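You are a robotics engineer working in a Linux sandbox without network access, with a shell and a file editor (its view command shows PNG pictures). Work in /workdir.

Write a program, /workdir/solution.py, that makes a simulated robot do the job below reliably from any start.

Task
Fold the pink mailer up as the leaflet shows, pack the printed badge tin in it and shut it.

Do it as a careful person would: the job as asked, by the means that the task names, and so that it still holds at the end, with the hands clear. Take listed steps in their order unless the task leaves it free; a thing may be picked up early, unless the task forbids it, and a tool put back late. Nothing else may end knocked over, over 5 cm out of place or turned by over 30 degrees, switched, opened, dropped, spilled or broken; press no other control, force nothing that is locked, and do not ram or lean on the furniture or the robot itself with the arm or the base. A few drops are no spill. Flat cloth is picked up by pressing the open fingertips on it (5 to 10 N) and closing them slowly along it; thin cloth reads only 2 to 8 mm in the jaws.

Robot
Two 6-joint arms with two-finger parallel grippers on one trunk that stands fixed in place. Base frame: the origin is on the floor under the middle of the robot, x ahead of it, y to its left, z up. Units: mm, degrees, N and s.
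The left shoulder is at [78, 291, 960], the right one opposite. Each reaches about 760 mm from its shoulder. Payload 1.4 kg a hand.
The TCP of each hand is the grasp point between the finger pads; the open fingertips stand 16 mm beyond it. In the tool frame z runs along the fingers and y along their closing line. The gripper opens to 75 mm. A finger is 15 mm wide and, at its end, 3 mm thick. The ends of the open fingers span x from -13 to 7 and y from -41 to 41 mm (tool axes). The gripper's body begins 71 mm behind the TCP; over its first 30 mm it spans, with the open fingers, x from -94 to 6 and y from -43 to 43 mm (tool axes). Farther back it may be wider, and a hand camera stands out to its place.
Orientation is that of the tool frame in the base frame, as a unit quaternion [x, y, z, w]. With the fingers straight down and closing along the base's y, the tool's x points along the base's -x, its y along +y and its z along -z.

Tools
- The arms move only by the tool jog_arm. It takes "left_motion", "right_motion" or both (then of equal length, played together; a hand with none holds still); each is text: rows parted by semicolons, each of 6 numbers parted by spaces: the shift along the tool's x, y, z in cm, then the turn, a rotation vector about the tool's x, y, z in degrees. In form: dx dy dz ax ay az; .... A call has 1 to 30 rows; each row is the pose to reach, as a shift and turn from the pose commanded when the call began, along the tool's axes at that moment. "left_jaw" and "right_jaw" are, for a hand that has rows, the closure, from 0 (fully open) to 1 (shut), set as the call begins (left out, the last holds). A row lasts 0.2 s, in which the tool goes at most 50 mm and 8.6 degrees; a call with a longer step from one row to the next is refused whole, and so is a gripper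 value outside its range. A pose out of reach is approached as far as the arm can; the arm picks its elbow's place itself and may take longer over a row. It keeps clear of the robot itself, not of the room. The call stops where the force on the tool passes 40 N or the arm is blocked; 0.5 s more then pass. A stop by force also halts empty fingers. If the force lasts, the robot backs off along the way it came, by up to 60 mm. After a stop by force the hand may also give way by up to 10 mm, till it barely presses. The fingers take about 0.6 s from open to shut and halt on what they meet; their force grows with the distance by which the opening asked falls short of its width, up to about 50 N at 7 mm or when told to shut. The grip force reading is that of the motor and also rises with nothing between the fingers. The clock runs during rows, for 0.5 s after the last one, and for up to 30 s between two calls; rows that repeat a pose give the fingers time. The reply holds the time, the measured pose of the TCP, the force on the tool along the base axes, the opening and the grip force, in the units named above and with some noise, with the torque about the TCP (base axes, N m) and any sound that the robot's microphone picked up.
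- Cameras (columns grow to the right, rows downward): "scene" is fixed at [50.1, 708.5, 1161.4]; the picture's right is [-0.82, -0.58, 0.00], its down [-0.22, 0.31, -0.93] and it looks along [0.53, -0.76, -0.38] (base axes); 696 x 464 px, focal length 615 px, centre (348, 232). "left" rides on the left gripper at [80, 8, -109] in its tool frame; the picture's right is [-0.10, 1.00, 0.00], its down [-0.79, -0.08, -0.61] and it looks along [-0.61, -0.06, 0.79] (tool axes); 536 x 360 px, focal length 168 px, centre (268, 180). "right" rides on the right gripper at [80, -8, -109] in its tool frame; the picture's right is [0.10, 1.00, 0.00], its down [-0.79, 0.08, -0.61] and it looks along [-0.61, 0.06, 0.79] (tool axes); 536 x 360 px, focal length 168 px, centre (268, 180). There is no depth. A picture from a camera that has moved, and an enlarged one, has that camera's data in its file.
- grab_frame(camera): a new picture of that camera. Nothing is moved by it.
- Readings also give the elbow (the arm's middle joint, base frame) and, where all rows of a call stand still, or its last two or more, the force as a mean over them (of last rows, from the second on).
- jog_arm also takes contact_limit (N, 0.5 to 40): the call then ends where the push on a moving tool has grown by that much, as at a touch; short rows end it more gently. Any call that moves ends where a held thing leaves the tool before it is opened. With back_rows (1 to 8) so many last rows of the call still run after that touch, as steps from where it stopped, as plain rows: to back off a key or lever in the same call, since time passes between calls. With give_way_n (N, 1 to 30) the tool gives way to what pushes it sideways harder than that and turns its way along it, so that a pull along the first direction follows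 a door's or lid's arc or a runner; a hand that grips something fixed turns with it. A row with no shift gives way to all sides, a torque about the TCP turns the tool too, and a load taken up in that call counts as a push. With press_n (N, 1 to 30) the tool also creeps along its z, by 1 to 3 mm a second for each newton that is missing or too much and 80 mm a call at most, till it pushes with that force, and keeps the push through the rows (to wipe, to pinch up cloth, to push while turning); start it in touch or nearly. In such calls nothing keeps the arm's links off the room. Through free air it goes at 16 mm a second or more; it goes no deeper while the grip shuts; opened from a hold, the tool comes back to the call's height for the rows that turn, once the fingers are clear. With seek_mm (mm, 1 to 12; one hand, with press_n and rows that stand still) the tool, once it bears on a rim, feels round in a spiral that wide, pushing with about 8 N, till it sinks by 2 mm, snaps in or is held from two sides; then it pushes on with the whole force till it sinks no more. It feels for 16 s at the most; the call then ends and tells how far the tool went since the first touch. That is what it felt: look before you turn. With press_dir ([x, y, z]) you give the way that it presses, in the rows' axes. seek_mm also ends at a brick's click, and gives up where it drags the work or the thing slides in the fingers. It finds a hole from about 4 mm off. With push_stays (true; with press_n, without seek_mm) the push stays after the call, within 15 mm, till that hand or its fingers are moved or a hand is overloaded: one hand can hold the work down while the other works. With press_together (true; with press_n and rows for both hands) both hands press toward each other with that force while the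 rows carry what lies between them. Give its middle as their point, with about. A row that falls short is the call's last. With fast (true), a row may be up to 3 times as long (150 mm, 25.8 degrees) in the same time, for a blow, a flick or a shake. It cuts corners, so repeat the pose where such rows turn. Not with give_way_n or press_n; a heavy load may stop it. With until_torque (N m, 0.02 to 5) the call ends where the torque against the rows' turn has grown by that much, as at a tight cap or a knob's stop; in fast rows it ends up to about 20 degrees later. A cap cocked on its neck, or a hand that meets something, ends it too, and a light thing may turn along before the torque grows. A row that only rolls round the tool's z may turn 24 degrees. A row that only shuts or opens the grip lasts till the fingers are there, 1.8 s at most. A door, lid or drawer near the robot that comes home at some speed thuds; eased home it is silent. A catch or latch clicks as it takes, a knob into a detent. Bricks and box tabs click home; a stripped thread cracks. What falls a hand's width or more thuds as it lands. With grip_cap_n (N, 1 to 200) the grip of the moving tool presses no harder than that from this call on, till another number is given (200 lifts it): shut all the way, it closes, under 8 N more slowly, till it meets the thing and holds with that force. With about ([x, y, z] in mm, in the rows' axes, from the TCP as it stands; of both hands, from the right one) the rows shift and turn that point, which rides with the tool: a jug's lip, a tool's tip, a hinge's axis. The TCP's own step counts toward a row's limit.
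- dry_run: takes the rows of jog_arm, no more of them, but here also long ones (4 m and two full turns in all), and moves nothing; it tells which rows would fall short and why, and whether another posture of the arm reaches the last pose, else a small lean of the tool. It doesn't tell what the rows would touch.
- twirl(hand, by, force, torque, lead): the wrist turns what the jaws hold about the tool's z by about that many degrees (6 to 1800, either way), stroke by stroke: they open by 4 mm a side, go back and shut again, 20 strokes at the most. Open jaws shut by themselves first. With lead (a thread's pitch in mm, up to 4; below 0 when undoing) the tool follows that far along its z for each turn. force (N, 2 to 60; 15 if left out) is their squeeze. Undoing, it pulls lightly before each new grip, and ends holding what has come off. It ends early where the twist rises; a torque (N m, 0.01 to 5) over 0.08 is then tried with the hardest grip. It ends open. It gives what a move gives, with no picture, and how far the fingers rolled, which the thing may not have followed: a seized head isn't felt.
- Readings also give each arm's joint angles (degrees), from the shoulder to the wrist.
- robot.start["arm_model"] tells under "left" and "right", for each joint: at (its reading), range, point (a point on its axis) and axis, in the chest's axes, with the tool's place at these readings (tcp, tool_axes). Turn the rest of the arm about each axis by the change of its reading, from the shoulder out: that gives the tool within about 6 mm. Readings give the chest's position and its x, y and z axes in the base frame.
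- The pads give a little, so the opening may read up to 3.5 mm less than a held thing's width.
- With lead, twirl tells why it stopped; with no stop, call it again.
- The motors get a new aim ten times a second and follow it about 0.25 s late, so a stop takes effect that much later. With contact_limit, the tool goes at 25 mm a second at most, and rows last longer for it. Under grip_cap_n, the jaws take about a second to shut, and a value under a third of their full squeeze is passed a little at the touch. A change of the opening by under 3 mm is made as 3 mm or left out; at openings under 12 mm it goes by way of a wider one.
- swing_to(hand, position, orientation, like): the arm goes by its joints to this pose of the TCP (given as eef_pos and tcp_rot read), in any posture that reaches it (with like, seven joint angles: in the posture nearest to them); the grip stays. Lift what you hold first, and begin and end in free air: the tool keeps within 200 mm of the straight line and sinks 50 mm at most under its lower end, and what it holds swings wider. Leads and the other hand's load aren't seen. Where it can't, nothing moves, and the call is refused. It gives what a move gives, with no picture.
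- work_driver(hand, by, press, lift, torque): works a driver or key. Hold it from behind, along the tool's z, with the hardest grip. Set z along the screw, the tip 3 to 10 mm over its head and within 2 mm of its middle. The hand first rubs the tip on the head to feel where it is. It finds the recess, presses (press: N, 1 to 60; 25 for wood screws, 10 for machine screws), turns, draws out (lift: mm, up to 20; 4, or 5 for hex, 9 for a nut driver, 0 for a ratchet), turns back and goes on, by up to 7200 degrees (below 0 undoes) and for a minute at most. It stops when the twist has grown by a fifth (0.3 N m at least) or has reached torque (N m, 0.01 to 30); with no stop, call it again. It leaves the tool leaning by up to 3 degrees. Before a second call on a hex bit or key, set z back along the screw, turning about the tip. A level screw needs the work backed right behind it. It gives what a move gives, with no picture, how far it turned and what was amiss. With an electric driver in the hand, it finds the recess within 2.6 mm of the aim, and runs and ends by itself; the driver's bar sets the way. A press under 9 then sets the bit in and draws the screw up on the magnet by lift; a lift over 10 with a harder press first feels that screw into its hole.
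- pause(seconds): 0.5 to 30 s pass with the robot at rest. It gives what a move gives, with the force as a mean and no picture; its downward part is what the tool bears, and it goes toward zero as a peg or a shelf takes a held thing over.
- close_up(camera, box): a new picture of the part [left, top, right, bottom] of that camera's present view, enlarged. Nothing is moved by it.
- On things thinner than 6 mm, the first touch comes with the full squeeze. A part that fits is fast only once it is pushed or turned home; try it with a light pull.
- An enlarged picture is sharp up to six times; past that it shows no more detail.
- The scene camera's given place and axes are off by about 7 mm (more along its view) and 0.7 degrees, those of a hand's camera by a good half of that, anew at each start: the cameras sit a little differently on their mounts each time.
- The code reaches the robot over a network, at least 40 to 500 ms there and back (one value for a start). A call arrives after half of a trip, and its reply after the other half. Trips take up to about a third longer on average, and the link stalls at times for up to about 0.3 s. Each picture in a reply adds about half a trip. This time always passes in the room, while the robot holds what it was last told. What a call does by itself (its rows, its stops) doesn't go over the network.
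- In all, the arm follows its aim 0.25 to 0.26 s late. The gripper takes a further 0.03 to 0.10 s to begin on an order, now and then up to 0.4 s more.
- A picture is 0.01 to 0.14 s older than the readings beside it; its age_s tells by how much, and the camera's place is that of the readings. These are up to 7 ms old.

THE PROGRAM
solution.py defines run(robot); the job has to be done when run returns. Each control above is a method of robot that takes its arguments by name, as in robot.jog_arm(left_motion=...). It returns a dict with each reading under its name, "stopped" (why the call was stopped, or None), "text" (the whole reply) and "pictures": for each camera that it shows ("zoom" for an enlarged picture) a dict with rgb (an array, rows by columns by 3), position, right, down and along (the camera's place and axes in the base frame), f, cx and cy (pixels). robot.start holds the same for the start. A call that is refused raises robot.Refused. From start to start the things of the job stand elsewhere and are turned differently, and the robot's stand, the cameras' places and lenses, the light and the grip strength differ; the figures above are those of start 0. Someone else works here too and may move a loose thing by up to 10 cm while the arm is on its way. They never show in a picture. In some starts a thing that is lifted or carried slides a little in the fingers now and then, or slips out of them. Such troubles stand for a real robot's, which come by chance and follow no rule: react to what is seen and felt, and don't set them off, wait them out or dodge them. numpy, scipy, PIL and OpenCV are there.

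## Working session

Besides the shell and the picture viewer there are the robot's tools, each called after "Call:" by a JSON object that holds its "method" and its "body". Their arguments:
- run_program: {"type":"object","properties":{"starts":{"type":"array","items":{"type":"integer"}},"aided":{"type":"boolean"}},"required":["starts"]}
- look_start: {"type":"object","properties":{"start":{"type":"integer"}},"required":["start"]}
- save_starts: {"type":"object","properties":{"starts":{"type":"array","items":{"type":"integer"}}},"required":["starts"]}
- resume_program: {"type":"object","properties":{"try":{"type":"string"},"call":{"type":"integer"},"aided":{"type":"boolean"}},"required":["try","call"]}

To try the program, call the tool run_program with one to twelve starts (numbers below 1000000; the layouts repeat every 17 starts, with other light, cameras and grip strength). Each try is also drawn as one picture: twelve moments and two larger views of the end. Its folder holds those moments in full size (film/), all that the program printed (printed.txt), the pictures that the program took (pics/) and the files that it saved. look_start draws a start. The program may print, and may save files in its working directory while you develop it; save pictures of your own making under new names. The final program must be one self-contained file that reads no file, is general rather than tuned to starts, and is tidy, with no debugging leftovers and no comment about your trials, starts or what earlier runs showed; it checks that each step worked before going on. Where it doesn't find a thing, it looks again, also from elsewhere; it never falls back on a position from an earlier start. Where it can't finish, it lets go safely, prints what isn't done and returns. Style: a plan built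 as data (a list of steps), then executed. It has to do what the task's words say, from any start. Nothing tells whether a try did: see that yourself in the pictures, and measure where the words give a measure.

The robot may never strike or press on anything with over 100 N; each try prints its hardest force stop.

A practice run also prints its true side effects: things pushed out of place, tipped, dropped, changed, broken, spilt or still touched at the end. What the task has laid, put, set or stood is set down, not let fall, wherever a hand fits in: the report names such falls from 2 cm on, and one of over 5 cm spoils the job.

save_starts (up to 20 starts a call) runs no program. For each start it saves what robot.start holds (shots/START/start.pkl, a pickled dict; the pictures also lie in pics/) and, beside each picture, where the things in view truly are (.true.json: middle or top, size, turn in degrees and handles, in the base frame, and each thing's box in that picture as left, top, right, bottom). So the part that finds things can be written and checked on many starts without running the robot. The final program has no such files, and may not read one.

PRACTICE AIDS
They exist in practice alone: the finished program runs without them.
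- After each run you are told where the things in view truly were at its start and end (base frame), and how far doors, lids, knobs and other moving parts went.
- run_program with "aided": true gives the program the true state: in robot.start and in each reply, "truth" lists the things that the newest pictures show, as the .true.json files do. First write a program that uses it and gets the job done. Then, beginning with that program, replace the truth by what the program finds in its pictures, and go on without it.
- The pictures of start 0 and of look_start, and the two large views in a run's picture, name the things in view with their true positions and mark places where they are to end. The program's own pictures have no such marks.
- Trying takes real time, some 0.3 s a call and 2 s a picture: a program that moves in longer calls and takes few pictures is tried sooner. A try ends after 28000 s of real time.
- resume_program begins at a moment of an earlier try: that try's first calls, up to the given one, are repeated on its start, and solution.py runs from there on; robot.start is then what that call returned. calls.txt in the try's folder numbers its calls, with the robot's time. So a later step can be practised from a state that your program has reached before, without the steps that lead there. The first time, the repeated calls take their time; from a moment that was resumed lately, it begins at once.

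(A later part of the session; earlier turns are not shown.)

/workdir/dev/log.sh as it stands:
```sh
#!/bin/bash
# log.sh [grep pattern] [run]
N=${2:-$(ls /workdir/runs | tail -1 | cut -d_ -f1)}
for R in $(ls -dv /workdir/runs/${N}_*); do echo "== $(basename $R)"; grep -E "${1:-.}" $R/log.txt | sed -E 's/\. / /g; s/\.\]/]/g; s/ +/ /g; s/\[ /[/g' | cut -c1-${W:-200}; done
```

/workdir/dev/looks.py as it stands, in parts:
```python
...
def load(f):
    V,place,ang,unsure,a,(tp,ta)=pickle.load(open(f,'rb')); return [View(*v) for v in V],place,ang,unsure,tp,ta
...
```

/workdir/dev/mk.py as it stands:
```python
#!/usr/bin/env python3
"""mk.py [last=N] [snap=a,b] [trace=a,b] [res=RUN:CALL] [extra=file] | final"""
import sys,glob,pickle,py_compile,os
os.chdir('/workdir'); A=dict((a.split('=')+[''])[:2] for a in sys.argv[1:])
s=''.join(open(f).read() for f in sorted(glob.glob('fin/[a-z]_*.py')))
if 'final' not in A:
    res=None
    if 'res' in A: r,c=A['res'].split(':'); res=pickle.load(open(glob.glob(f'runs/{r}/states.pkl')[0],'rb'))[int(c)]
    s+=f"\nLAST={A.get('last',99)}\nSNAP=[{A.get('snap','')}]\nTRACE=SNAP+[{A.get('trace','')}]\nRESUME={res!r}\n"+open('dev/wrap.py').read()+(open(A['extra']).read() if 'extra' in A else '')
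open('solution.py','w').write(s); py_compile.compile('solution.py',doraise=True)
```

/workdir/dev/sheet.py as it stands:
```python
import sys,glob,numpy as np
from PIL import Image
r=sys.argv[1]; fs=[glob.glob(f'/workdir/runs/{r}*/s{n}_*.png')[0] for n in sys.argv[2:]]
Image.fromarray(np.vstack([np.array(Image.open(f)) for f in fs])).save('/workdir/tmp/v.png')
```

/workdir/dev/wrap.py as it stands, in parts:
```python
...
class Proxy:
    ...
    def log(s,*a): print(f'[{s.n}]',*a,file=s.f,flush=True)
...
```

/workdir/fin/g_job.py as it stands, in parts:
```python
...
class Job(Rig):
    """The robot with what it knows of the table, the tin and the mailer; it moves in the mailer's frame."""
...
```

Call:
{"method": "run_program", "body": {"starts": [0,1,3,5,6,7,8,9], "aided": true}}

```text
start 0: the program ran to its end; ended at 1331 s after 619 calls; force stops 0; side effects: none; picture: runs/057_start0/film.png
truly, at the start (base frame, mm): pink mailer middle [453.0, 84.0, 741.0], turned -43.0 degrees; printed badge tin middle [498.0, -179.0, 752.0], turned 51.0 degrees; pink mailer inside top [455.0, 87.0, 743.0], turned -43.0 degrees; pink mailer left front ear middle [313.0, 102.0, 741.0], turned to -0.0 degrees (shut 90.0, open 0.0); pink mailer left wall top middle [343.0, 186.0, 741.0], turned to 0.0 degrees (shut 90.0, open 0.0); pink mailer left inner wall middle [321.0, 206.0, 741.0], turned to 0.0 degrees (shut 90.0, open 0.0); pink mailer left outer wall middle [365.0, 166.0, 741.0], turned to -0.0 degrees (shut 90.0, open 0.0); pink mailer left back ear middle [424.0, 222.0, 741.0], turned to 0.0 degrees (shut 90.0, open 0.0); pink mailer front wall middle [396.0, 23.0, 741.0], turned to 0.0 degrees (shut 90.0, open 0.0); pink mailer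 back wall middle [509.0, 145.0, 741.0], turned to -0.0 degrees (shut 90.0, open 0.0); pink mailer left lid wing middle [491.0, 274.0, 741.0], turned to 0.0 degrees (shut 90.0, open 0.0); pink mailer lid middle [564.0, 205.0, 741.0], turned to -0.0 degrees (shut 90.0, open 0.0); pink mailer right front ear middle [481.0, -54.0, 741.0], turned to -0.0 degrees (shut 90.0, open 0.0); pink mailer right outer wall middle [541.0, 2.0, 741.0], turned to -0.0 degrees (shut 90.0, open 0.0); pink mailer right back ear middle [592.0, 66.0, 741.0], turned to 0.0 degrees (shut 90.0, open 0.0); pink mailer right wall top middle [563.0, -18.0, 741.0], turned to 0.0 degrees (shut 90.0, open 0.0)
truly, at the end (base frame, mm): pink mailer right wall top middle [374.0, -89.0, 795.0], turned to 89.3 degrees (shut 90.0, open 0.0); pink mailer left wall top middle [394.0, 91.0, 794.0], turned to 91.2 degrees (shut 90.0, open 0.0); pink mailer right outer wall middle [374.0, -92.0, 768.0], turned to 89.5 degrees (shut 90.0, open 0.0); pink mailer left outer wall middle [395.0, 94.0, 768.0], turned to 89.5 degrees (shut 90.0, open 0.0); pink mailer right inner wall middle [375.0, -85.0, 769.0], turned to 89.9 degrees (shut 90.0, open 0.0); pink mailer lid middle [385.0, 1.0, 792.0], turned to 91.1 degrees (shut 90.0, open 0.0); pink mailer front wall middle [328.0, 7.0, 768.0], turned to 89.4 degrees (shut 90.0, open 0.0)
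truly, parts that move: pink mailer left front ear turns from 90 (shut) to 0 (open) degrees: -0 at the start, -37.8 to 172 on the way, 89.5 at the end; pink mailer left wall top turns from 90 (shut) to 0 (open) degrees: 0 at the start, 0 to 98.6 on the way, 91.2 at the end; pink mailer left inner wall turns from 90 (shut) to 0 (open) degrees: 0 at the start, 0 to 108.3 on the way, 88.1 at the end; pink mailer left outer wall turns from 90 (shut) to 0 (open) degrees: -0 at the start, -0 to 89.9 on the way, 89.5 at the end; pink mailer left back ear turns from 90 (shut) to 0 (open) degrees: 0 at the start, -26.4 to 168.4 on the way, 89.5 at the end; pink mailer front wall turns from 90 (shut) to 0 (open) degrees: 0 at the start, 0 to 149.5 on the way, 89.4 at the end; pink mailer back wall turns from 90 (shut) to 0 (open) degrees: -0 at the start, -0 to 147.9 on the way, 91.1 at the end; pink mailer left lid wing turns from 90 (shut) to 0 (open) degrees: 0 at the start, 0 to 165.7 on the way, 88.8 at the end

start 1: the program ran to its end; ended at 936 s after 441 calls; force stops 0; side effects: shop mailer right side is still touched; shop mailer right inner is still touched; shop mailer left inner is still touched; shop mailer front is still touched; picture: runs/057_start1/film.png
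truly, at the start (base frame, mm): pink mailer middle [372.0, 339.0, 741.0], turned -60.0 degrees; printed badge tin middle [361.0, -11.0, 752.0], turned -26.0 degrees; pink mailer inside top [375.0, 341.0, 743.0], turned -60.0 degrees; pink mailer left inner wall middle [282.0, 494.0, 741.0], turned to 0.0 degrees (shut 90.0, open 0.0); pink mailer left wall top middle [296.0, 469.0, 741.0], turned to 0.0 degrees (shut 90.0, open 0.0); pink mailer right front ear middle [359.0, 199.0, 741.0], turned to -0.0 degrees (shut 90.0, open 0.0); pink mailer left outer wall middle [311.0, 443.0, 741.0], turned to -0.0 degrees (shut 90.0, open 0.0); pink mailer left front ear middle [243.0, 397.0, 741.0], turned to -0.0 degrees (shut 90.0, open 0.0); pink mailer left back ear middle [385.0, 479.0, 741.0], turned to 0.0 degrees (shut 90.0, open 0.0); pink mailer right inner wall middle [462.0, 184.0, 741.0], turned to 0.0 degrees (shut 90.0, open 0.0); small yellow t-shirt middle [347.0, 858.0, 775.0], its own corners (two of the hem, then the upper outer ends) [[269.0, 851.0, 745.0], [341.0, 861.0, 745.0], [398.0, 757.0, 745.0], [293.0, 933.0, 745.0]], the middle of its top edge [432.0, 834.0, 749.0], 21% lying open; pink mailer right wall top middle [447.0, 210.0, 741.0], turned to 0.0 degrees (shut 90.0, open 0.0); pink mailer right outer wall middle [432.0, 236.0, 741.0], turned to -0.0 degrees (shut 90.0, open 0.0); pink mailer front wall middle [300.0, 298.0, 741.0], turned to 0.0 degrees (shut 90.0, open 0.0); pink mailer left lid wing middle [464.0, 510.0, 741.0], turned to 0.0 degrees (shut 90.0, open 0.0); shirt tote middle [452.0, 845.0, 770.0], turned -90.0 degrees
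truly, at the end (base frame, mm): pink mailer middle [330.0, -147.0, 886.0], turned -36.0 degrees; printed badge tin middle [547.0, -240.0, 752.0], turned -90.0 degrees; pink mailer inside top [333.0, -145.0, 884.0], turned -36.0 degrees; pink mailer right inner wall middle [398.0, -164.0, 934.0], turned to 106.2 degrees (shut 90.0, open 0.0); pink mailer right outer wall middle [408.0, -179.0, 935.0], turned to 88.9 degrees (shut 90.0, open 0.0); pink mailer right wall top middle [415.0, -156.0, 951.0], turned to 47.9 degrees (shut 90.0, open 0.0); pink mailer right front ear middle [385.0, -188.0, 961.0], turned to 89.4 degrees (shut 90.0, open 0.0); pink mailer right back ear middle [428.0, -162.0, 909.0], turned to 89.2 degrees (shut 90.0, open 0.0); pink mailer front wall middle [301.0, -149.0, 945.0], turned to 80.9 degrees (shut 90.0, open 0.0); pink mailer back wall middle [373.0, -106.0, 857.0], turned to 79.8 degrees (shut 90.0, open 0.0); pink mailer right lid wing middle [481.0, -95.0, 930.0], turned to 0.9 degrees (shut 90.0, open 0.0); pink mailer lid middle [404.0, -40.0, 893.0], turned to -1.1 degrees (shut 90.0, open 0.0); pink mailer left front ear middle [244.0, -86.0, 896.0], turned to 76.4 degrees (shut 90.0, open 0.0); pink mailer tuck flap middle [435.0, 23.0, 927.0], turned to -1.1 degrees (shut 90.0, open 0.0); pink mailer left back ear middle [282.0, -49.0, 829.0], turned to 32.7 degrees (shut 90.0, open 0.0); pink mailer left outer wall middle [241.0, -78.0, 847.0], turned to 9.5 degrees (shut 90.0, open 0.0)
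truly, parts that move: pink mailer left inner wall turns from 90 (shut) to 0 (open) degrees: 0 at the start, 0 to 1.3 on the way, 1 at the end; pink mailer left wall top turns from 90 (shut) to 0 (open) degrees: 0 at the start, 0 to 1.5 on the way, 0.9 at the end; pink mailer right front ear turns from 90 (shut) to 0 (open) degrees: -0 at the start, -30.7 to 172 on the way, 89.4 at the end; pink mailer left outer wall turns from 90 (shut) to 0 (open) degrees: -0 at the start, -1.9 to 54.2 on the way, 9.5 at the end; pink mailer left front ear turns from 90 (shut) to 0 (open) degrees: -0 at the start, -32.1 to 172 on the way, 76.4 at the end; pink mailer left back ear turns from 90 (shut) to 0 (open) degrees: 0 at the start, -25.9 to 171.4 on the way, 32.7 at the end; pink mailer right inner wall turns from 90 (shut) to 0 (open) degrees: 0 at the start, -0.2 to 122.2 on the way, 106.2 at the end; pink mailer right wall top turns from 90 (shut) to 0 (open) degrees: 0 at the start, -0.3 to 62.3 on the way, 47.9 at the end
GAVE UP 19 roll the right side over the ears and lock it the mailer is not to be seen as expected

start 3: the program ran to its end; ended at 1030 s after 432 calls; force stops 1, the hardest at 40 N; side effects: shop mailer front is still touched; shop mailer right side is still touched; shop mailer right inner is still touched; shop mailer left inner is still touched; picture: runs/057_start3/film.png
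truly, at the start (base frame, mm): pink mailer middle [467.0, 47.0, 741.0], turned 45.0 degrees; printed badge tin middle [502.0, -166.0, 752.0], turned 76.0 degrees; pink mailer inside top [464.0, 49.0, 743.0], turned 45.0 degrees; pink mailer left lid wing middle [278.0, 93.0, 741.0], turned to 0.0 degrees (shut 90.0, open 0.0); pink mailer lid middle [351.0, 163.0, 741.0], turned to -0.0 degrees (shut 90.0, open 0.0); pink mailer left back ear middle [328.0, 24.0, 741.0], turned to 0.0 degrees (shut 90.0, open 0.0); pink mailer back wall middle [408.0, 106.0, 741.0], turned to -0.0 degrees (shut 90.0, open 0.0); pink mailer tuck flap middle [296.0, 218.0, 741.0], turned to -0.0 degrees (shut 90.0, open 0.0); pink mailer right lid wing middle [422.0, 235.0, 741.0], turned to 0.0 degrees (shut 90.0, open 0.0); pink mailer left outer wall middle [382.0, -38.0, 741.0], turned to -0.0 degrees (shut 90.0, open 0.0); pink mailer left wall top middle [360.0, -59.0, 741.0], turned to 0.0 degrees (shut 90.0, open 0.0); pink mailer right back ear middle [491.0, 185.0, 741.0], turned to 0.0 degrees (shut 90.0, open 0.0); pink mailer left inner wall middle [340.0, -80.0, 741.0], turned to 0.0 degrees (shut 90.0, open 0.0); pink mailer right outer wall middle [552.0, 131.0, 741.0], turned to -0.0 degrees (shut 90.0, open 0.0); pink mailer left front ear middle [443.0, -92.0, 741.0], turned to -0.0 degrees (shut 90.0, open 0.0); pink mailer front wall middle [525.0, -12.0, 741.0], turned to 0.0 degrees (shut 90.0, open 0.0)
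truly, at the end (base frame, mm): pink mailer middle [326.0, -157.0, 877.0], turned -33.0 degrees; printed badge tin middle [461.0, -296.0, 752.0], turned 89.0 degrees; pink mailer inside top [329.0, -154.0, 876.0], turned -33.0 degrees; pink mailer right outer wall middle [398.0, -182.0, 938.0], turned to 88.5 degrees (shut 90.0, open 0.0); pink mailer right inner wall middle [387.0, -170.0, 935.0], turned to 100.6 degrees (shut 90.0, open 0.0); pink mailer right front ear middle [371.0, -193.0, 960.0], turned to 89.2 degrees (shut 90.0, open 0.0); pink mailer right wall top middle [399.0, -159.0, 955.0], turned to 57.2 degrees (shut 90.0, open 0.0); pink mailer front wall middle [288.0, -162.0, 931.0], turned to 81.8 degrees (shut 90.0, open 0.0); pink mailer back wall middle [369.0, -111.0, 857.0], turned to 81.7 degrees (shut 90.0, open 0.0); pink mailer right lid wing middle [460.0, -93.0, 949.0], turned to 1.0 degrees (shut 90.0, open 0.0); pink mailer lid middle [385.0, -44.0, 901.0], turned to -0.2 degrees (shut 90.0, open 0.0); pink mailer left front ear middle [234.0, -104.0, 872.0], turned to 76.4 degrees (shut 90.0, open 0.0); pink mailer left back ear middle [282.0, -73.0, 827.0], turned to 74.9 degrees (shut 90.0, open 0.0); pink mailer left outer wall middle [242.0, -90.0, 831.0], turned to 30.3 degrees (shut 90.0, open 0.0); pink mailer tuck flap middle [401.0, 19.0, 942.0], turned to -0.9 degrees (shut 90.0, open 0.0); pink mailer left lid wing middle [311.0, 6.0, 854.0], turned to 0.5 degrees (shut 90.0, open 0.0)
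truly, parts that move: pink mailer left lid wing turns from 90 (shut) to 0 (open) degrees: 0 at the start, 0 to 5.8 on the way, 0.5 at the end; pink mailer lid turns from 90 (shut) to 0 (open) degrees: -0 at the start, -0.2 to 7.1 on the way, -0.2 at the end; pink mailer left back ear turns from 90 (shut) to 0 (open) degrees: 0 at the start, -25.9 to 171.7 on the way, 74.9 at the end; pink mailer back wall turns from 90 (shut) to 0 (open) degrees: -0 at the start, -0 to 147.9 on the way, 81.7 at the end; pink mailer tuck flap turns from 90 (shut) to 0 (open) degrees: -0 at the start, -0.9 to -0 on the way, -0.9 at the end; pink mailer right lid wing turns from 90 (shut) to 0 (open) degrees: 0 at the start, -1.6 to 1.1 on the way, 1 at the end; pink mailer left outer wall turns from 90 (shut) to 0 (open) degrees: -0 at the start, -10.1 to 54.7 on the way, 30.3 at the end; pink mailer left wall top turns from 90 (shut) to 0 (open) degrees: 0 at the start, -0.6 to 5.2 on the way, -0.6 at the end
GAVE UP 19 roll the right side over the ears and lock it the mailer is not to be seen as expected

start 5: the program ran to its end; ended at 1092 s after 506 calls; force stops 1, the hardest at 40 N; side effects: shop mailer flap is still touched; picture: runs/057_start5/film.png
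truly, at the start (base frame, mm): pink mailer middle [353.0, 272.0, 741.0], turned -94.0 degrees; printed badge tin middle [410.0, -36.0, 752.0], turned -76.0 degrees; pink mailer inside top [357.0, 272.0, 743.0], turned -94.0 degrees; pink mailer left front ear middle [280.0, 393.0, 741.0], turned to -0.0 degrees (shut 90.0, open 0.0); pink mailer front wall middle [270.0, 278.0, 741.0], turned to 0.0 degrees (shut 90.0, open 0.0); pink mailer left outer wall middle [362.0, 392.0, 741.0], turned to -0.0 degrees (shut 90.0, open 0.0); pink mailer left wall top middle [364.0, 422.0, 741.0], turned to 0.0 degrees (shut 90.0, open 0.0); pink mailer left inner wall middle [366.0, 451.0, 741.0], turned to 0.0 degrees (shut 90.0, open 0.0); pink mailer right front ear middle [263.0, 164.0, 741.0], turned to -0.0 degrees (shut 90.0, open 0.0); pink mailer left back ear middle [443.0, 381.0, 741.0], turned to 0.0 degrees (shut 90.0, open 0.0); pink mailer back wall middle [436.0, 266.0, 741.0], turned to -0.0 degrees (shut 90.0, open 0.0); pink mailer right outer wall middle [344.0, 153.0, 741.0], turned to -0.0 degrees (shut 90.0, open 0.0); pink mailer right wall top middle [342.0, 123.0, 741.0], turned to 0.0 degrees (shut 90.0, open 0.0); pink mailer right back ear middle [426.0, 152.0, 741.0], turned to 0.0 degrees (shut 90.0, open 0.0); pink mailer right inner wall middle [340.0, 94.0, 741.0], turned to 0.0 degrees (shut 90.0, open 0.0); pink mailer left lid wing middle [525.0, 361.0, 741.0], turned to 0.0 degrees (shut 90.0, open 0.0)
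truly, at the end (base frame, mm): pink mailer middle [382.0, 200.0, 742.0], turned -39.0 degrees; printed badge tin middle [385.0, 190.0, 755.0], turned -37.0 degrees; pink mailer tuck flap middle [411.0, 236.0, 927.0], turned to -1.7 degrees (shut 90.0, open 0.0); pink mailer left lid wing middle [342.0, 274.0, 849.0], turned to 103.5 degrees (shut 90.0, open 0.0); pink mailer lid middle [414.0, 240.0, 849.0], turned to 3.8 degrees (shut 90.0, open 0.0); pink mailer left wall top middle [312.0, 256.0, 794.0], turned to 91.2 degrees (shut 90.0, open 0.0); pink mailer right lid wing middle [493.0, 176.0, 850.0], turned to 1.3 degrees (shut 90.0, open 0.0); pink mailer back wall middle [417.0, 244.0, 768.0], turned to 90.7 degrees (shut 90.0, open 0.0); pink mailer left inner wall middle [315.0, 254.0, 768.0], turned to 88.1 degrees (shut 90.0, open 0.0); pink mailer left outer wall middle [309.0, 258.0, 768.0], turned to 89.5 degrees (shut 90.0, open 0.0); pink mailer right wall top middle [453.0, 143.0, 795.0], turned to 86.3 degrees (shut 90.0, open 0.0); pink mailer front wall middle [347.0, 155.0, 768.0], turned to 89.6 degrees (shut 90.0, open 0.0); pink mailer right inner wall middle [450.0, 146.0, 769.0], turned to 92.9 degrees (shut 90.0, open 0.0); pink mailer right outer wall middle [455.0, 141.0, 768.0], turned to 89.5 degrees (shut 90.0, open 0.0); mailer leaflet middle [738.0, 255.0, 873.0], turned -97.0 degrees
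truly, parts that move: pink mailer left front ear turns from 90 (shut) to 0 (open) degrees: -0 at the start, -39.6 to 172 on the way, 89.5 at the end; pink mailer front wall turns from 90 (shut) to 0 (open) degrees: 0 at the start, 0 to 149.8 on the way, 89.6 at the end; pink mailer left outer wall turns from 90 (shut) to 0 (open) degrees: -0 at the start, -0.2 to 89.8 on the way, 89.5 at the end; pink mailer left wall top turns from 90 (shut) to 0 (open) degrees: 0 at the start, 0 to 98.4 on the way, 91.2 at the end; pink mailer left inner wall turns from 90 (shut) to 0 (open) degrees: 0 at the start, 0 to 106.7 on the way, 88.1 at the end; pink mailer right front ear turns from 90 (shut) to 0 (open) degrees: -0 at the start, -39.1 to 172 on the way, 89.5 at the end; pink mailer left back ear turns from 90 (shut) to 0 (open) degrees: 0 at the start, -25.7 to 172 on the way, 89.5 at the end; pink mailer back wall turns from 90 (shut) to 0 (open) degrees: -0 at the start, -0 to 147.7 on the way, 90.7 at the end
GAVE UP 24 crease the left wing the mailer is not to be seen as expected

start 6: the program ran to its end; ended at 1404 s after 595 calls; force stops 0; side effects: none; picture: runs/057_start6/film.png
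truly, at the start (base frame, mm): pink mailer middle [455.0, 126.0, 741.0], turned -94.0 degrees; printed badge tin middle [486.0, -176.0, 752.0], turned 115.0 degrees; pink mailer inside top [459.0, 126.0, 743.0], turned -94.0 degrees; pink mailer front wall middle [372.0, 131.0, 741.0], turned to 0.0 degrees (shut 90.0, open 0.0); pink mailer left front ear middle [381.0, 245.0, 741.0], turned to -0.0 degrees (shut 90.0, open 0.0); pink mailer left outer wall middle [462.0, 246.0, 741.0], turned to -0.0 degrees (shut 90.0, open 0.0); pink mailer right front ear middle [366.0, 17.0, 741.0], turned to -0.0 degrees (shut 90.0, open 0.0); pink mailer left wall top middle [464.0, 276.0, 741.0], turned to 0.0 degrees (shut 90.0, open 0.0); pink mailer left inner wall middle [466.0, 305.0, 741.0], turned to 0.0 degrees (shut 90.0, open 0.0); pink mailer right outer wall middle [447.0, 6.0, 741.0], turned to -0.0 degrees (shut 90.0, open 0.0); pink mailer back wall middle [538.0, 121.0, 741.0], turned to -0.0 degrees (shut 90.0, open 0.0); pink mailer left back ear middle [544.0, 235.0, 741.0], turned to 0.0 degrees (shut 90.0, open 0.0); pink mailer right wall top middle [445.0, -24.0, 741.0], turned to 0.0 degrees (shut 90.0, open 0.0); pink mailer right inner wall middle [444.0, -53.0, 741.0], turned to 0.0 degrees (shut 90.0, open 0.0); pink mailer right back ear middle [529.0, 6.0, 741.0], turned to 0.0 degrees (shut 90.0, open 0.0); pink mailer lid middle [619.0, 116.0, 741.0], turned to -0.0 degrees (shut 90.0, open 0.0)
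truly, at the end (base frame, mm): pink mailer right wall top middle [372.0, -83.0, 795.0], turned to 90.5 degrees (shut 90.0, open 0.0); pink mailer left wall top middle [390.0, 97.0, 794.0], turned to 90.9 degrees (shut 90.0, open 0.0); pink mailer right outer wall middle [372.0, -86.0, 768.0], turned to 89.5 degrees (shut 90.0, open 0.0); pink mailer left outer wall middle [391.0, 100.0, 768.0], turned to 89.5 degrees (shut 90.0, open 0.0); pink mailer right inner wall middle [373.0, -79.0, 768.0], turned to 88.7 degrees (shut 90.0, open 0.0); pink mailer left lid wing middle [390.0, 89.0, 773.0], turned to 88.8 degrees (shut 90.0, open 0.0); pink mailer lid middle [382.0, 7.0, 792.0], turned to 91.0 degrees (shut 90.0, open 0.0); pink mailer front wall middle [325.0, 13.0, 768.0], turned to 89.3 degrees (shut 90.0, open 0.0)
truly, parts that move: pink mailer front wall turns from 90 (shut) to 0 (open) degrees: 0 at the start, 0 to 152.4 on the way, 89.3 at the end; pink mailer left front ear turns from 90 (shut) to 0 (open) degrees: -0 at the start, -49.1 to 172 on the way, 89.5 at the end; pink mailer left outer wall turns from 90 (shut) to 0 (open) degrees: -0 at the start, -0 to 89.8 on the way, 89.5 at the end; pink mailer right front ear turns from 90 (shut) to 0 (open) degrees: -0 at the start, -48.9 to 172 on the way, 89.5 at the end; pink mailer left wall top turns from 90 (shut) to 0 (open) degrees: 0 at the start, 0 to 98.5 on the way, 90.9 at the end; pink mailer left inner wall turns from 90 (shut) to 0 (open) degrees: 0 at the start, 0 to 106.1 on the way, 88.3 at the end; pink mailer right outer wall turns from 90 (shut) to 0 (open) degrees: -0 at the start, -0 to 90.3 on the way, 89.5 at the end; pink mailer back wall turns from 90 (shut) to 0 (open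) degrees: -0 at the start, -0 to 148.2 on the way, 91.1 at the end

start 7: the program ran to its end; ended at 879 s after 398 calls; force stops 0; side effects: none; picture: runs/057_start7/film.png
truly, at the start (base frame, mm): pink mailer middle [414.0, 132.0, 741.0], turned -99.0 degrees; printed badge tin middle [447.0, -219.0, 752.0], turned 117.0 degrees; pink mailer inside top [418.0, 131.0, 743.0], turned -99.0 degrees; pink mailer left front ear middle [350.0, 257.0, 741.0], turned to -0.0 degrees (shut 90.0, open 0.0); pink mailer front wall middle [332.0, 144.0, 741.0], turned to 0.0 degrees (shut 90.0, open 0.0); pink mailer left outer wall middle [432.0, 250.0, 741.0], turned to -0.0 degrees (shut 90.0, open 0.0); pink mailer left wall top middle [437.0, 280.0, 741.0], turned to 0.0 degrees (shut 90.0, open 0.0); pink mailer left inner wall middle [441.0, 309.0, 741.0], turned to 0.0 degrees (shut 90.0, open 0.0); pink mailer right front ear middle [316.0, 31.0, 741.0], turned to -0.0 degrees (shut 90.0, open 0.0); pink mailer right inner wall middle [387.0, -45.0, 741.0], turned to 0.0 degrees (shut 90.0, open 0.0); pink mailer left back ear middle [512.0, 233.0, 741.0], turned to 0.0 degrees (shut 90.0, open 0.0); pink mailer right wall top middle [391.0, -16.0, 741.0], turned to 0.0 degrees (shut 90.0, open 0.0); pink mailer back wall middle [496.0, 119.0, 741.0], turned to -0.0 degrees (shut 90.0, open 0.0); pink mailer right outer wall middle [396.0, 13.0, 741.0], turned to -0.0 degrees (shut 90.0, open 0.0); pink mailer right back ear middle [477.0, 6.0, 741.0], turned to 0.0 degrees (shut 90.0, open 0.0); pink mailer left lid wing middle [593.0, 207.0, 741.0], turned to 0.0 degrees (shut 90.0, open 0.0)
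truly, at the end (base frame, mm): pink mailer middle [338.0, -127.0, 798.0], turned -24.0 degrees; printed badge tin middle [476.0, -297.0, 752.0], turned 89.0 degrees; pink mailer inside top [338.0, -126.0, 794.0], turned -24.0 degrees; pink mailer front wall middle [347.0, -106.0, 857.0], turned to 88.2 degrees (shut 90.0, open 0.0); pink mailer right front ear middle [430.0, -142.0, 832.0], turned to 89.4 degrees (shut 90.0, open 0.0); pink mailer right outer wall middle [446.0, -153.0, 799.0], turned to 52.4 degrees (shut 90.0, open 0.0); pink mailer right inner wall middle [451.0, -118.0, 801.0], turned to 71.3 degrees (shut 90.0, open 0.0); pink mailer right back ear middle [432.0, -139.0, 766.0], turned to 86.8 degrees (shut 90.0, open 0.0); pink mailer left front ear middle [262.0, -67.0, 832.0], turned to 81.5 degrees (shut 90.0, open 0.0); pink mailer back wall middle [350.0, -100.0, 741.0], turned to 86.8 degrees (shut 90.0, open 0.0); pink mailer left outer wall middle [234.0, -70.0, 798.0], turned to 21.3 degrees (shut 90.0, open 0.0); pink mailer left back ear middle [267.0, -65.0, 766.0], turned to 89.9 degrees (shut 90.0, open 0.0); pink mailer right lid wing middle [476.0, -66.0, 742.0], turned to 1.1 degrees (shut 90.0, open 0.0); pink mailer lid middle [383.0, -26.0, 742.0], turned to 0.5 degrees (shut 90.0, open 0.0); pink mailer left wall top middle [213.0, -49.0, 799.0], turned to 1.2 degrees (shut 90.0, open 0.0); pink mailer left inner wall middle [193.0, -27.0, 800.0], turned to 1.3 degrees (shut 90.0, open 0.0)
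truly, parts that move: pink mailer left front ear turns from 90 (shut) to 0 (open) degrees: -0 at the start, -37 to 172 on the way, 81.5 at the end; pink mailer front wall turns from 90 (shut) to 0 (open) degrees: 0 at the start, 0 to 149.2 on the way, 88.2 at the end; pink mailer left outer wall turns from 90 (shut) to 0 (open) degrees: -0 at the start, -0 to 53 on the way, 21.3 at the end; pink mailer left wall top turns from 90 (shut) to 0 (open) degrees: 0 at the start, 0 to 1.3 on the way, 1.2 at the end; pink mailer left inner wall turns from 90 (shut) to 0 (open) degrees: 0 at the start, 0 to 1.3 on the way, 1.3 at the end; pink mailer right front ear turns from 90 (shut) to 0 (open) degrees: -0 at the start, -36.2 to 172 on the way, 89.4 at the end; pink mailer right inner wall turns from 90 (shut) to 0 (open) degrees: 0 at the start, 0 to 121.7 on the way, 71.3 at the end; pink mailer left back ear turns from 90 (shut) to 0 (open) degrees: 0 at the start, -25.7 to 170.8 on the way, 89.9 at the end
GAVE UP 19 roll the right side over the ears and lock it the mailer is not to be seen as expected

start 8: the program ran to its end; ended at 1257 s after 605 calls; force stops 0; side effects: none; picture: runs/057_start8/film.png
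truly, at the start (base frame, mm): pink mailer middle [373.0, 115.0, 741.0], turned -54.0 degrees; printed badge tin middle [403.0, -208.0, 752.0], turned 65.0 degrees; pink mailer inside top [376.0, 118.0, 743.0], turned -54.0 degrees; pink mailer left outer wall middle [302.0, 212.0, 741.0], turned to -0.0 degrees (shut 90.0, open 0.0); pink mailer left back ear middle [371.0, 256.0, 741.0], turned to 0.0 degrees (shut 90.0, open 0.0); pink mailer left wall top middle [284.0, 236.0, 741.0], turned to 0.0 degrees (shut 90.0, open 0.0); pink mailer back wall middle [440.0, 164.0, 741.0], turned to -0.0 degrees (shut 90.0, open 0.0); pink mailer right front ear middle [375.0, -25.0, 741.0], turned to -0.0 degrees (shut 90.0, open 0.0); pink mailer left front ear middle [239.0, 159.0, 741.0], turned to -0.0 degrees (shut 90.0, open 0.0); pink mailer front wall middle [306.0, 66.0, 741.0], turned to 0.0 degrees (shut 90.0, open 0.0); pink mailer left inner wall middle [267.0, 260.0, 741.0], turned to 0.0 degrees (shut 90.0, open 0.0); pink mailer left lid wing middle [447.0, 295.0, 741.0], turned to 0.0 degrees (shut 90.0, open 0.0); pink mailer lid middle [506.0, 213.0, 741.0], turned to -0.0 degrees (shut 90.0, open 0.0); pink mailer right wall top middle [462.0, -6.0, 741.0], turned to 0.0 degrees (shut 90.0, open 0.0); pink mailer right outer wall middle [444.0, 18.0, 741.0], turned to -0.0 degrees (shut 90.0, open 0.0); pink mailer right inner wall middle [479.0, -29.0, 741.0], turned to 0.0 degrees (shut 90.0, open 0.0)
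truly, at the end (base frame, mm): pink mailer left wall top middle [390.0, 94.0, 795.0], turned to 87.6 degrees (shut 90.0, open 0.0); pink mailer right wall top middle [371.0, -86.0, 795.0], turned to 86.7 degrees (shut 90.0, open 0.0); pink mailer left outer wall middle [390.0, 97.0, 768.0], turned to 89.5 degrees (shut 90.0, open 0.0); pink mailer right outer wall middle [370.0, -89.0, 768.0], turned to 89.5 degrees (shut 90.0, open 0.0); pink mailer right inner wall middle [371.0, -82.0, 769.0], turned to 92.5 degrees (shut 90.0, open 0.0); pink mailer lid middle [381.0, 4.0, 792.0], turned to 91.3 degrees (shut 90.0, open 0.0); pink mailer front wall middle [324.0, 10.0, 768.0], turned to 89.3 degrees (shut 90.0, open 0.0); mailer leaflet middle [727.0, 187.0, 873.0], turned -84.0 degrees
truly, parts that move: pink mailer left outer wall turns from 90 (shut) to 0 (open) degrees: -0 at the start, -10.2 to 89.9 on the way, 89.5 at the end; pink mailer left back ear turns from 90 (shut) to 0 (open) degrees: 0 at the start, -28 to 168.2 on the way, 89.5 at the end; pink mailer left wall top turns from 90 (shut) to 0 (open) degrees: 0 at the start, 0 to 98.6 on the way, 87.6 at the end; pink mailer back wall turns from 90 (shut) to 0 (open) degrees: -0 at the start, -0 to 149 on the way, 91.1 at the end; pink mailer right front ear turns from 90 (shut) to 0 (open) degrees: -0 at the start, -42.3 to 172 on the way, 89.5 at the end; pink mailer left front ear turns from 90 (shut) to 0 (open) degrees: -0 at the start, -42.7 to 172 on the way, 89.5 at the end; pink mailer front wall turns from 90 (shut) to 0 (open) degrees: 0 at the start, 0 to 150.7 on the way, 89.3 at the end; pink mailer left inner wall turns from 90 (shut) to 0 (open) degrees: 0 at the start, 0 to 108.7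 on the way, 91.6 at the end

start 9: the program ran to its end; ended at 1479 s after 593 calls; force stops 0; side effects: none; picture: runs/057_start9/film.png
truly, at the start (base frame, mm): pink mailer middle [460.0, 217.0, 741.0], turned -99.0 degrees; printed badge tin middle [510.0, -37.0, 752.0], turned -32.0 degrees; pink mailer inside top [463.0, 216.0, 743.0], turned -99.0 degrees; pink mailer front wall middle [378.0, 230.0, 741.0], turned to 0.0 degrees (shut 90.0, open 0.0); pink mailer left front ear middle [397.0, 343.0, 741.0], turned to -0.0 degrees (shut 90.0, open 0.0); pink mailer right front ear middle [360.0, 117.0, 741.0], turned to -0.0 degrees (shut 90.0, open 0.0); pink mailer left outer wall middle [479.0, 336.0, 741.0], turned to -0.0 degrees (shut 90.0, open 0.0); pink mailer right outer wall middle [440.0, 99.0, 741.0], turned to -0.0 degrees (shut 90.0, open 0.0); pink mailer left wall top middle [484.0, 365.0, 741.0], turned to 0.0 degrees (shut 90.0, open 0.0); pink mailer right wall top middle [435.0, 69.0, 741.0], turned to 0.0 degrees (shut 90.0, open 0.0); pink mailer left inner wall middle [488.0, 394.0, 741.0], turned to 0.0 degrees (shut 90.0, open 0.0); pink mailer back wall middle [542.0, 204.0, 741.0], turned to -0.0 degrees (shut 90.0, open 0.0); pink mailer right inner wall middle [431.0, 40.0, 741.0], turned to 0.0 degrees (shut 90.0, open 0.0); pink mailer left back ear middle [559.0, 317.0, 741.0], turned to 0.0 degrees (shut 90.0, open 0.0); pink mailer right back ear middle [522.0, 91.0, 741.0], turned to 0.0 degrees (shut 90.0, open 0.0); pink mailer lid middle [622.0, 191.0, 741.0], turned to -0.0 degrees (shut 90.0, open 0.0)
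truly, at the end (base frame, mm): pink mailer left wall top middle [391.0, 94.0, 794.0], turned to 91.2 degrees (shut 90.0, open 0.0); pink mailer right wall top middle [376.0, -86.0, 795.0], turned to 90.2 degrees (shut 90.0, open 0.0); pink mailer right outer wall middle [376.0, -89.0, 768.0], turned to 89.5 degrees (shut 90.0, open 0.0); pink mailer left outer wall middle [392.0, 97.0, 768.0], turned to 89.5 degrees (shut 90.0, open 0.0); pink mailer right inner wall middle [376.0, -82.0, 768.0], turned to 89.0 degrees (shut 90.0, open 0.0); pink mailer lid middle [384.0, 4.0, 792.0], turned to 91.2 degrees (shut 90.0, open 0.0); pink mailer front wall middle [327.0, 9.0, 768.0], turned to 89.2 degrees (shut 90.0, open 0.0)
truly, parts that move: pink mailer front wall turns from 90 (shut) to 0 (open) degrees: 0 at the start, 0 to 151.5 on the way, 89.2 at the end; pink mailer left front ear turns from 90 (shut) to 0 (open) degrees: -0 at the start, -45.9 to 172 on the way, 89.5 at the end; pink mailer right front ear turns from 90 (shut) to 0 (open) degrees: -0 at the start, -45.6 to 172 on the way, 89.5 at the end; pink mailer left outer wall turns from 90 (shut) to 0 (open) degrees: -0 at the start, -0 to 89.9 on the way, 89.5 at the end; pink mailer right outer wall turns from 90 (shut) to 0 (open) degrees: -0 at the start, -0 to 90 on the way, 89.5 at the end; pink mailer left wall top turns from 90 (shut) to 0 (open) degrees: 0 at the start, 0 to 98.6 on the way, 91.2 at the end; pink mailer right wall top turns from 90 (shut) to 0 (open) degrees: 0 at the start, -0.3 to 91.6 on the way, 90.2 at the end; pink mailer left inner wall turns from 90 (shut) to 0 (open) degrees: 0 at the start, 0 to 109.6 on the way, 88 at the end
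```

```bash
cd /workdir; cat > dev/st.sh <<'E'
#!/bin/bash
# st.sh run_start step nlines
echo "== $1"; sed -n "/STEP $2 /,\$p" /workdir/runs/$1/log.txt | grep -v "let_go+\|views+3 [lr]" | head -${3:-10} | sed -E 's/\. / /g; s/\.\]/]/g; s/ +/ /g; s/\[ /[/g' | cut -c1-${W:-170}
E
chmod +x dev/st.sh; for s in 1 3 7; do dev/st.sh 057_start$s 19 10; done; dev/st.sh 057_start5 24 10; W=150 dev/log.sh 'SETBACK|REFUSED|heard'
```

```text
== 057_start1
[379] STEP 19 roll the right side over the ears and lock it t=811
[396] roll_side+35 r aim [90 -35 80] err [12 -5 -12] push [0 0 0] gap 47.3
[409] SETBACK views+3 the mailer is not to be seen as expected
[409] look[(0.07), (0.07), (0.08)] [407 45 -84] err [80 177 -45] TILT 44 back=78(82) lfe=88(76) lbe=89(28) lo=24(7) ro=90 rt=80(59) ri=99(120)
[431] SETBACK views+3 the mailer is not to be seen as expected
[431] look[(0.05), (0.1), (0.07)] [407 45 -84] err [81 181 -45] TILT 48 lfe=88(76) lbe=89(31) lo=24(8) rt=80(59) ri=99(120)
[431] GAVE UP the mailer is not to be seen as expected
== 057_start3
[386] STEP 19 roll the right side over the ears and lock it t=927
[400] SETBACK roll_side+32 stopped in row 6 (right hand): the force on the tool passed its limit at 40 N (the readings are from after the stop); the commanded pose is now
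[422] SETBACK views+3 the mailer is not to be seen as expected
[422] look[(0.05), (0.07), (0.08)] [402 41 -86] err [83 180 -46] TILT 41 front=88(83) lfe=91(76) lbe=90(75) ro=90 rt=80(65) ri=99(115)
[422] GAVE UP the mailer is not to be seen as expected
== 057_start7
[336] STEP 19 roll the right side over the ears and lock it t=747
[366] SETBACK views+3 the mailer is not to be seen as expected
[366] look[(0.08), (0.08), (0.1)] [389 41 -89] err [69 204 -64] TILT 24 lfe=93(81) lo=23(33) rfe=102(90) ro=90 rt=80(57) ri=99(121)
[388] SETBACK views+3 the mailer is not to be seen as expected
[388] look[(0.06), (0.13), (0.11)] [389 41 -89] err [51 168 -65] TILT 87 back=81(87) lfe=93(82) rfe=102(89) rbe=91(87) ro=90(52) rt=80(44) ri=99(71)
[388] GAVE UP the mailer is not to be seen as expected
== 057_start5
[469] STEP 24 crease the left wing t=1030
[472] crease_wing+14 l aim [-60 62 116] err [5 14 7] push [3 4 -0] gap 49.8
[474] SETBACK crease_wing+18 stopped in row 3 (left hand): the held thing left the tool; the commanded pose is now the measured one
[496] SETBACK views+3 the mailer is not to be seen as expected
[496] look[(0.09), (0.16), (0.3)] [388 39 -84] err [-9 -173 -39] TILT 18 lid=-1(6) lw=92(172)
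[496] GAVE UP the mailer is not to be seen as expected
== 057_start0
[362] heard: click, click
[397] heard: click, click
== 057_start1
[409] SETBACK views+3 the mailer is not to be seen as expected
[431] SETBACK views+3 the mailer is not to be seen as expected
== 057_start3
[400] SETBACK roll_side+32 stopped in row 6 (right hand): the force on the tool passed its limit at 40 N (the readings are from after the stop); the c
[422] SETBACK views+3 the mailer is not to be seen as expected
== 057_start5
[363] heard: click, click
[385] heard: click, click
[385] SETBACK roll_side+32 stopped in row 6 (left hand): the force on the tool passed its limit at 40 N (the readings are from after the stop); the co
[474] SETBACK crease_wing+18 stopped in row 3 (left hand): the held thing left the tool; the commanded pose is now the measured one
[496] SETBACK views+3 the mailer is not to be seen as expected
== 057_start6
[351] heard: click, click
[386] heard: click, click
== 057_start7
[366] SETBACK views+3 the mailer is not to be seen as expected
[388] SETBACK views+3 the mailer is not to be seen as expected
== 057_start8
[361] heard: click, click
[396] heard: click, click
== 057_start9
[349] heard: click, click
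[384] heard: click, click
```

```bash
cd /workdir && python3 - <<'E'
import pickle,numpy as np,cv2
from PIL import Image
a=np.array(Image.open('runs/057_start1/film.png'))[600:,:640,:3]
ims=[]
for f in ('057_start1/look403','057_start7/look360'):
    V=pickle.load(open(f'runs/{f}.pkl','rb'))[0]; ims.append(V[1][0]['rgb'])
Image.fromarray(np.hstack([cv2.resize(a,(576,360))]+ims)).save('tmp/v.png')
E
```

```text
(no output)
```

View /workdir/tmp/v.png

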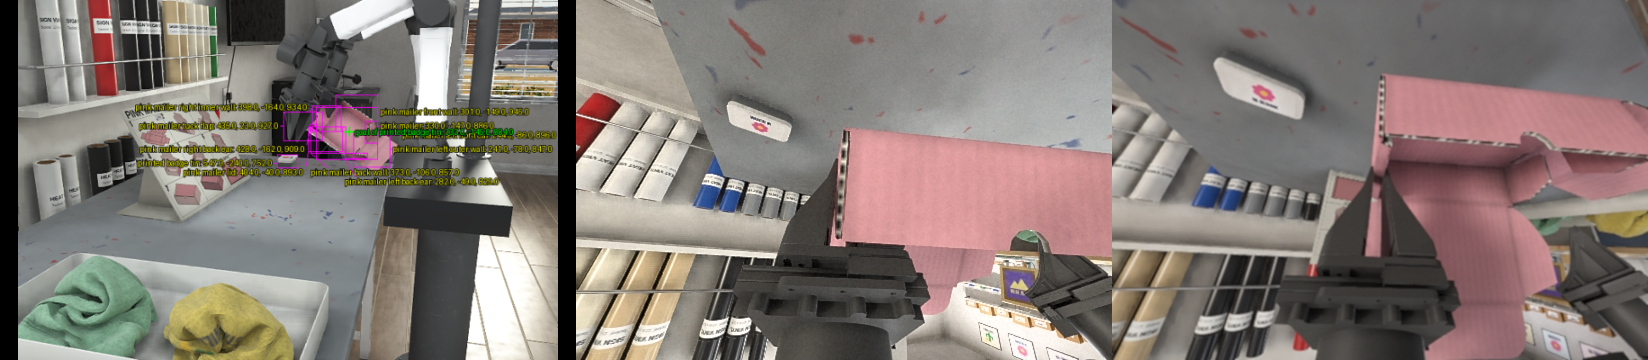

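```bash
cd /workdir && for s in 0 1 3 5 6 7 8 9; do echo -n "$s: "; grep -A1 "STEP 16" runs/057_start$s/log.txt | tail -1 | sed -E 's/.*err \[[^]]*\]//' | tr '\n' ' '; grep "STEP 19\|STEP 20" runs/057_start$s/log.txt | cut -c1-5 | tr '\n' ' '; echo; done; dev/mk.py res=057_start7:336 snap=19 last=19; cat > tmp/x.py <<'E'
_lift=Job.lift
def lift(job,hand,height,gap=None):
    if height==90: raise ValueError
    _lift(job,hand,height,gap)
Job.lift=lift
E
dev/mk.py res=057_start7:336 snap=19 last=19 extra=tmp/x.py
```

```text
0:   front=88 back=85 lfe=88(94) [348] [383] 
1:   front=87 back=82 lfe=86(92) rfe=90(95) [379] 
3:   front=89 back=83 lfe=91(96) rfe=91(96) [386] 
5:   front=88 back=85 [336] [371] 
6:   front=91 back=83 rfe=90(96) rw=2 [337] [372] 
7:   front=88 back=82 rfe=104(95) rw=3 [336] 
8:   front=88 back=84 lfe=89(94) [347] [382] 
9:   front=90 back=85 lfe=92(96) [335] [370] 
```

Call:
{"method": "resume_program", "body": {"try": "057_start7", "call": 336, "aided": true}}

```text
start 7: the program ran to its end; ended at 799 s after 41 calls; force stops 0; side effects: none; picture: runs/058_start7/film.png
truly, at the start (base frame, mm): pink mailer middle [414.0, 132.0, 741.0], turned -99.0 degrees; printed badge tin middle [447.0, -219.0, 752.0], turned 117.0 degrees; pink mailer inside top [418.0, 131.0, 743.0], turned -99.0 degrees; pink mailer left front ear middle [350.0, 257.0, 741.0], turned to -0.0 degrees (shut 90.0, open 0.0); pink mailer front wall middle [332.0, 144.0, 741.0], turned to 0.0 degrees (shut 90.0, open 0.0); pink mailer left outer wall middle [432.0, 250.0, 741.0], turned to -0.0 degrees (shut 90.0, open 0.0); pink mailer left wall top middle [437.0, 280.0, 741.0], turned to 0.0 degrees (shut 90.0, open 0.0); pink mailer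 left inner wall middle [441.0, 309.0, 741.0], turned to 0.0 degrees (shut 90.0, open 0.0); pink mailer right front ear middle [316.0, 31.0, 741.0], turned to -0.0 degrees (shut 90.0, open 0.0); pink mailer right inner wall middle [387.0, -45.0, 741.0], turned to 0.0 degrees (shut 90.0, open 0.0); pink mailer left back ear middle [512.0, 233.0, 741.0], turned to 0.0 degrees (shut 90.0, open 0.0); pink mailer right wall top middle [391.0, -16.0, 741.0], turned to 0.0 degrees (shut 90.0, open 0.0); pink mailer back wall middle [496.0, 119.0, 741.0], turned to -0.0 degrees (shut 90.0, open 0.0); pink mailer right outer wall middle [396.0, 13.0, 741.0], turned to -0.0 degrees (shut 90.0, open 0.0); pink mailer right back ear middle [477.0, 6.0, 741.0], turned to 0.0 degrees (shut 90.0, open 0.0); pink mailer left lid wing middle [593.0, 207.0, 741.0], turned to 0.0 degrees (shut 90.0, open 0.0)
truly, at the end (base frame, mm): pink mailer middle [404.0, 37.0, 741.0], turned -90.0 degrees; printed badge tin middle [476.0, -297.0, 752.0], turned 89.0 degrees; pink mailer inside top [408.0, 37.0, 743.0], turned -90.0 degrees; pink mailer left front ear middle [371.0, 125.0, 768.0], turned to 93.7 degrees (shut 90.0, open 0.0); pink mailer right wall top middle [404.0, -53.0, 795.0], turned to 79.6 degrees (shut 90.0, open 0.0); pink mailer left back ear middle [436.0, 127.0, 768.0], turned to 90.0 degrees (shut 90.0, open 0.0); pink mailer right front ear middle [372.0, -53.0, 768.0], turned to 89.5 degrees (shut 90.0, open 0.0); pink mailer front wall middle [346.0, 37.0, 768.0], turned to 87.9 degrees (shut 90.0, open 0.0); pink mailer left outer wall middle [403.0, 155.0, 752.0], turned to 22.4 degrees (shut 90.0, open 0.0); pink mailer right inner wall middle [404.0, -49.0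, 770.0], turned to 99.5 degrees (shut 90.0, open 0.0); pink mailer right outer wall middle [404.0, -56.0, 768.0], turned to 89.5 degrees (shut 90.0, open 0.0); pink mailer back wall middle [461.0, 37.0, 768.0], turned to 87.8 degrees (shut 90.0, open 0.0); pink mailer left wall top middle [403.0, 183.0, 763.0], turned to 0.9 degrees (shut 90.0, open 0.0); pink mailer right lid wing middle [465.0, -64.0, 851.0], turned to 1.4 degrees (shut 90.0, open 0.0); pink mailer lid middle [465.0, 37.0, 849.0], turned to -0.2 degrees (shut 90.0, open 0.0); pink mailer left lid wing middle [464.0, 139.0, 851.0], turned to 0.6 degrees (shut 90.0, open 0.0)
truly, parts that move: pink mailer left front ear turns from 90 (shut) to 0 (open) degrees: -0 at the start, -37 to 172 on the way, 93.7 at the end; pink mailer front wall turns from 90 (shut) to 0 (open) degrees: 0 at the start, 0 to 149.2 on the way, 87.9 at the end; pink mailer left outer wall turns from 90 (shut) to 0 (open) degrees: -0 at the start, -0 to 53 on the way, 22.4 at the end; pink mailer left wall top turns from 90 (shut) to 0 (open) degrees: 0 at the start, 0 to 1.3 on the way, 0.9 at the end; pink mailer left inner wall turns from 90 (shut) to 0 (open) degrees: 0 at the start, 0 to 1.3 on the way, 1 at the end; pink mailer right front ear turns from 90 (shut) to 0 (open) degrees: -0 at the start, -36.2 to 172 on the way, 89.5 at the end; pink mailer right inner wall turns from 90 (shut) to 0 (open) degrees: 0 at the start, 0 to 110.5 on the way, 99.5 at the end; pink mailer left back ear turns from 90 (shut) to 0 (open) degrees: 0 at the start, -25.7 to 170.8 on the way, 90 at the end
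CRASH
```

```bash
cd /workdir && dev/st.sh 058_start7 19 28 | tail -24; python3 dev/sheet.py 058 $(ls runs/058_start7/s*roll_side+3[024].png | sed -E 's/.*\/s([0-9]+)_.*/\1/')
```

```text
[340] roll_side+22 r aim [240 3 70] err [-1 -2 -0] push [0 0 0] gap 61.7
[342] snap [404 35 -89] lfe=94 front=87 lo=24 rfe=94 lbe=90 back=81 rbe=93
[343] roll_side+23 r aim [228 3 20] err [0 1 -1] push [0 0 0] gap 61.7
[345] snap [404 35 -90] ro=22
[348] roll_side+24 r aim [99 -0 22] err [4 -1 -1] push [3 -0 -1] gap 61.9
[350] snap [404 35 -90] rfe=90 ri=74 rt=88 back=84 ro=89 rbe=89
[351] roll_side+26 r aim [90 0 18] err [-7 2 2] push [0 0 0] gap 30.0
[353] snap [403 34 -90] ri=69
[354] roll_side+27 l aim [-42 -8 12] err [-1 -3 -2] push [0 0 0] gap 30.0
[356] snap [403 31 -89] ri=66
[357] roll_side+29 r aim [90 0 18] err [-6 4 3] push [0 0 0] gap 8.5
[359] snap [406 39 -89] ri=110 rt=70 ro=90
[360] roll_side+30 r aim [90 0 18] err [-6 4 3] push [0 0 0] gap 8.5
[362] snap [406 39 -89] 
[363] roll_side+31 r aim [90 0 18] err [-6 4 3] push [0 0 0] gap 9.1
[365] snap [406 39 -89] 
[366] heard: click, click
[366] roll_side+32 r aim [90 -0 14] err [-3 -5 -10] push [0 0 -14] gap 9.4
[368] snap [403 35 -90] ri=100 rt=80 back=88
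[369] roll_side+33 r aim [90 0 14] err [-1 -0 -7] push [0 0 0] gap 9.4
[371] snap [403 35 -90] 
[372] roll_side+34 r aim [90 0 14] err [0 0 -7] push [0 0 0] gap 45.4
[374] snap [404 37 -90] 
[375] roll_side+35 r aim [90 -35 80] err [2 -1 -2] push [0 0 0] gap 45.4
```

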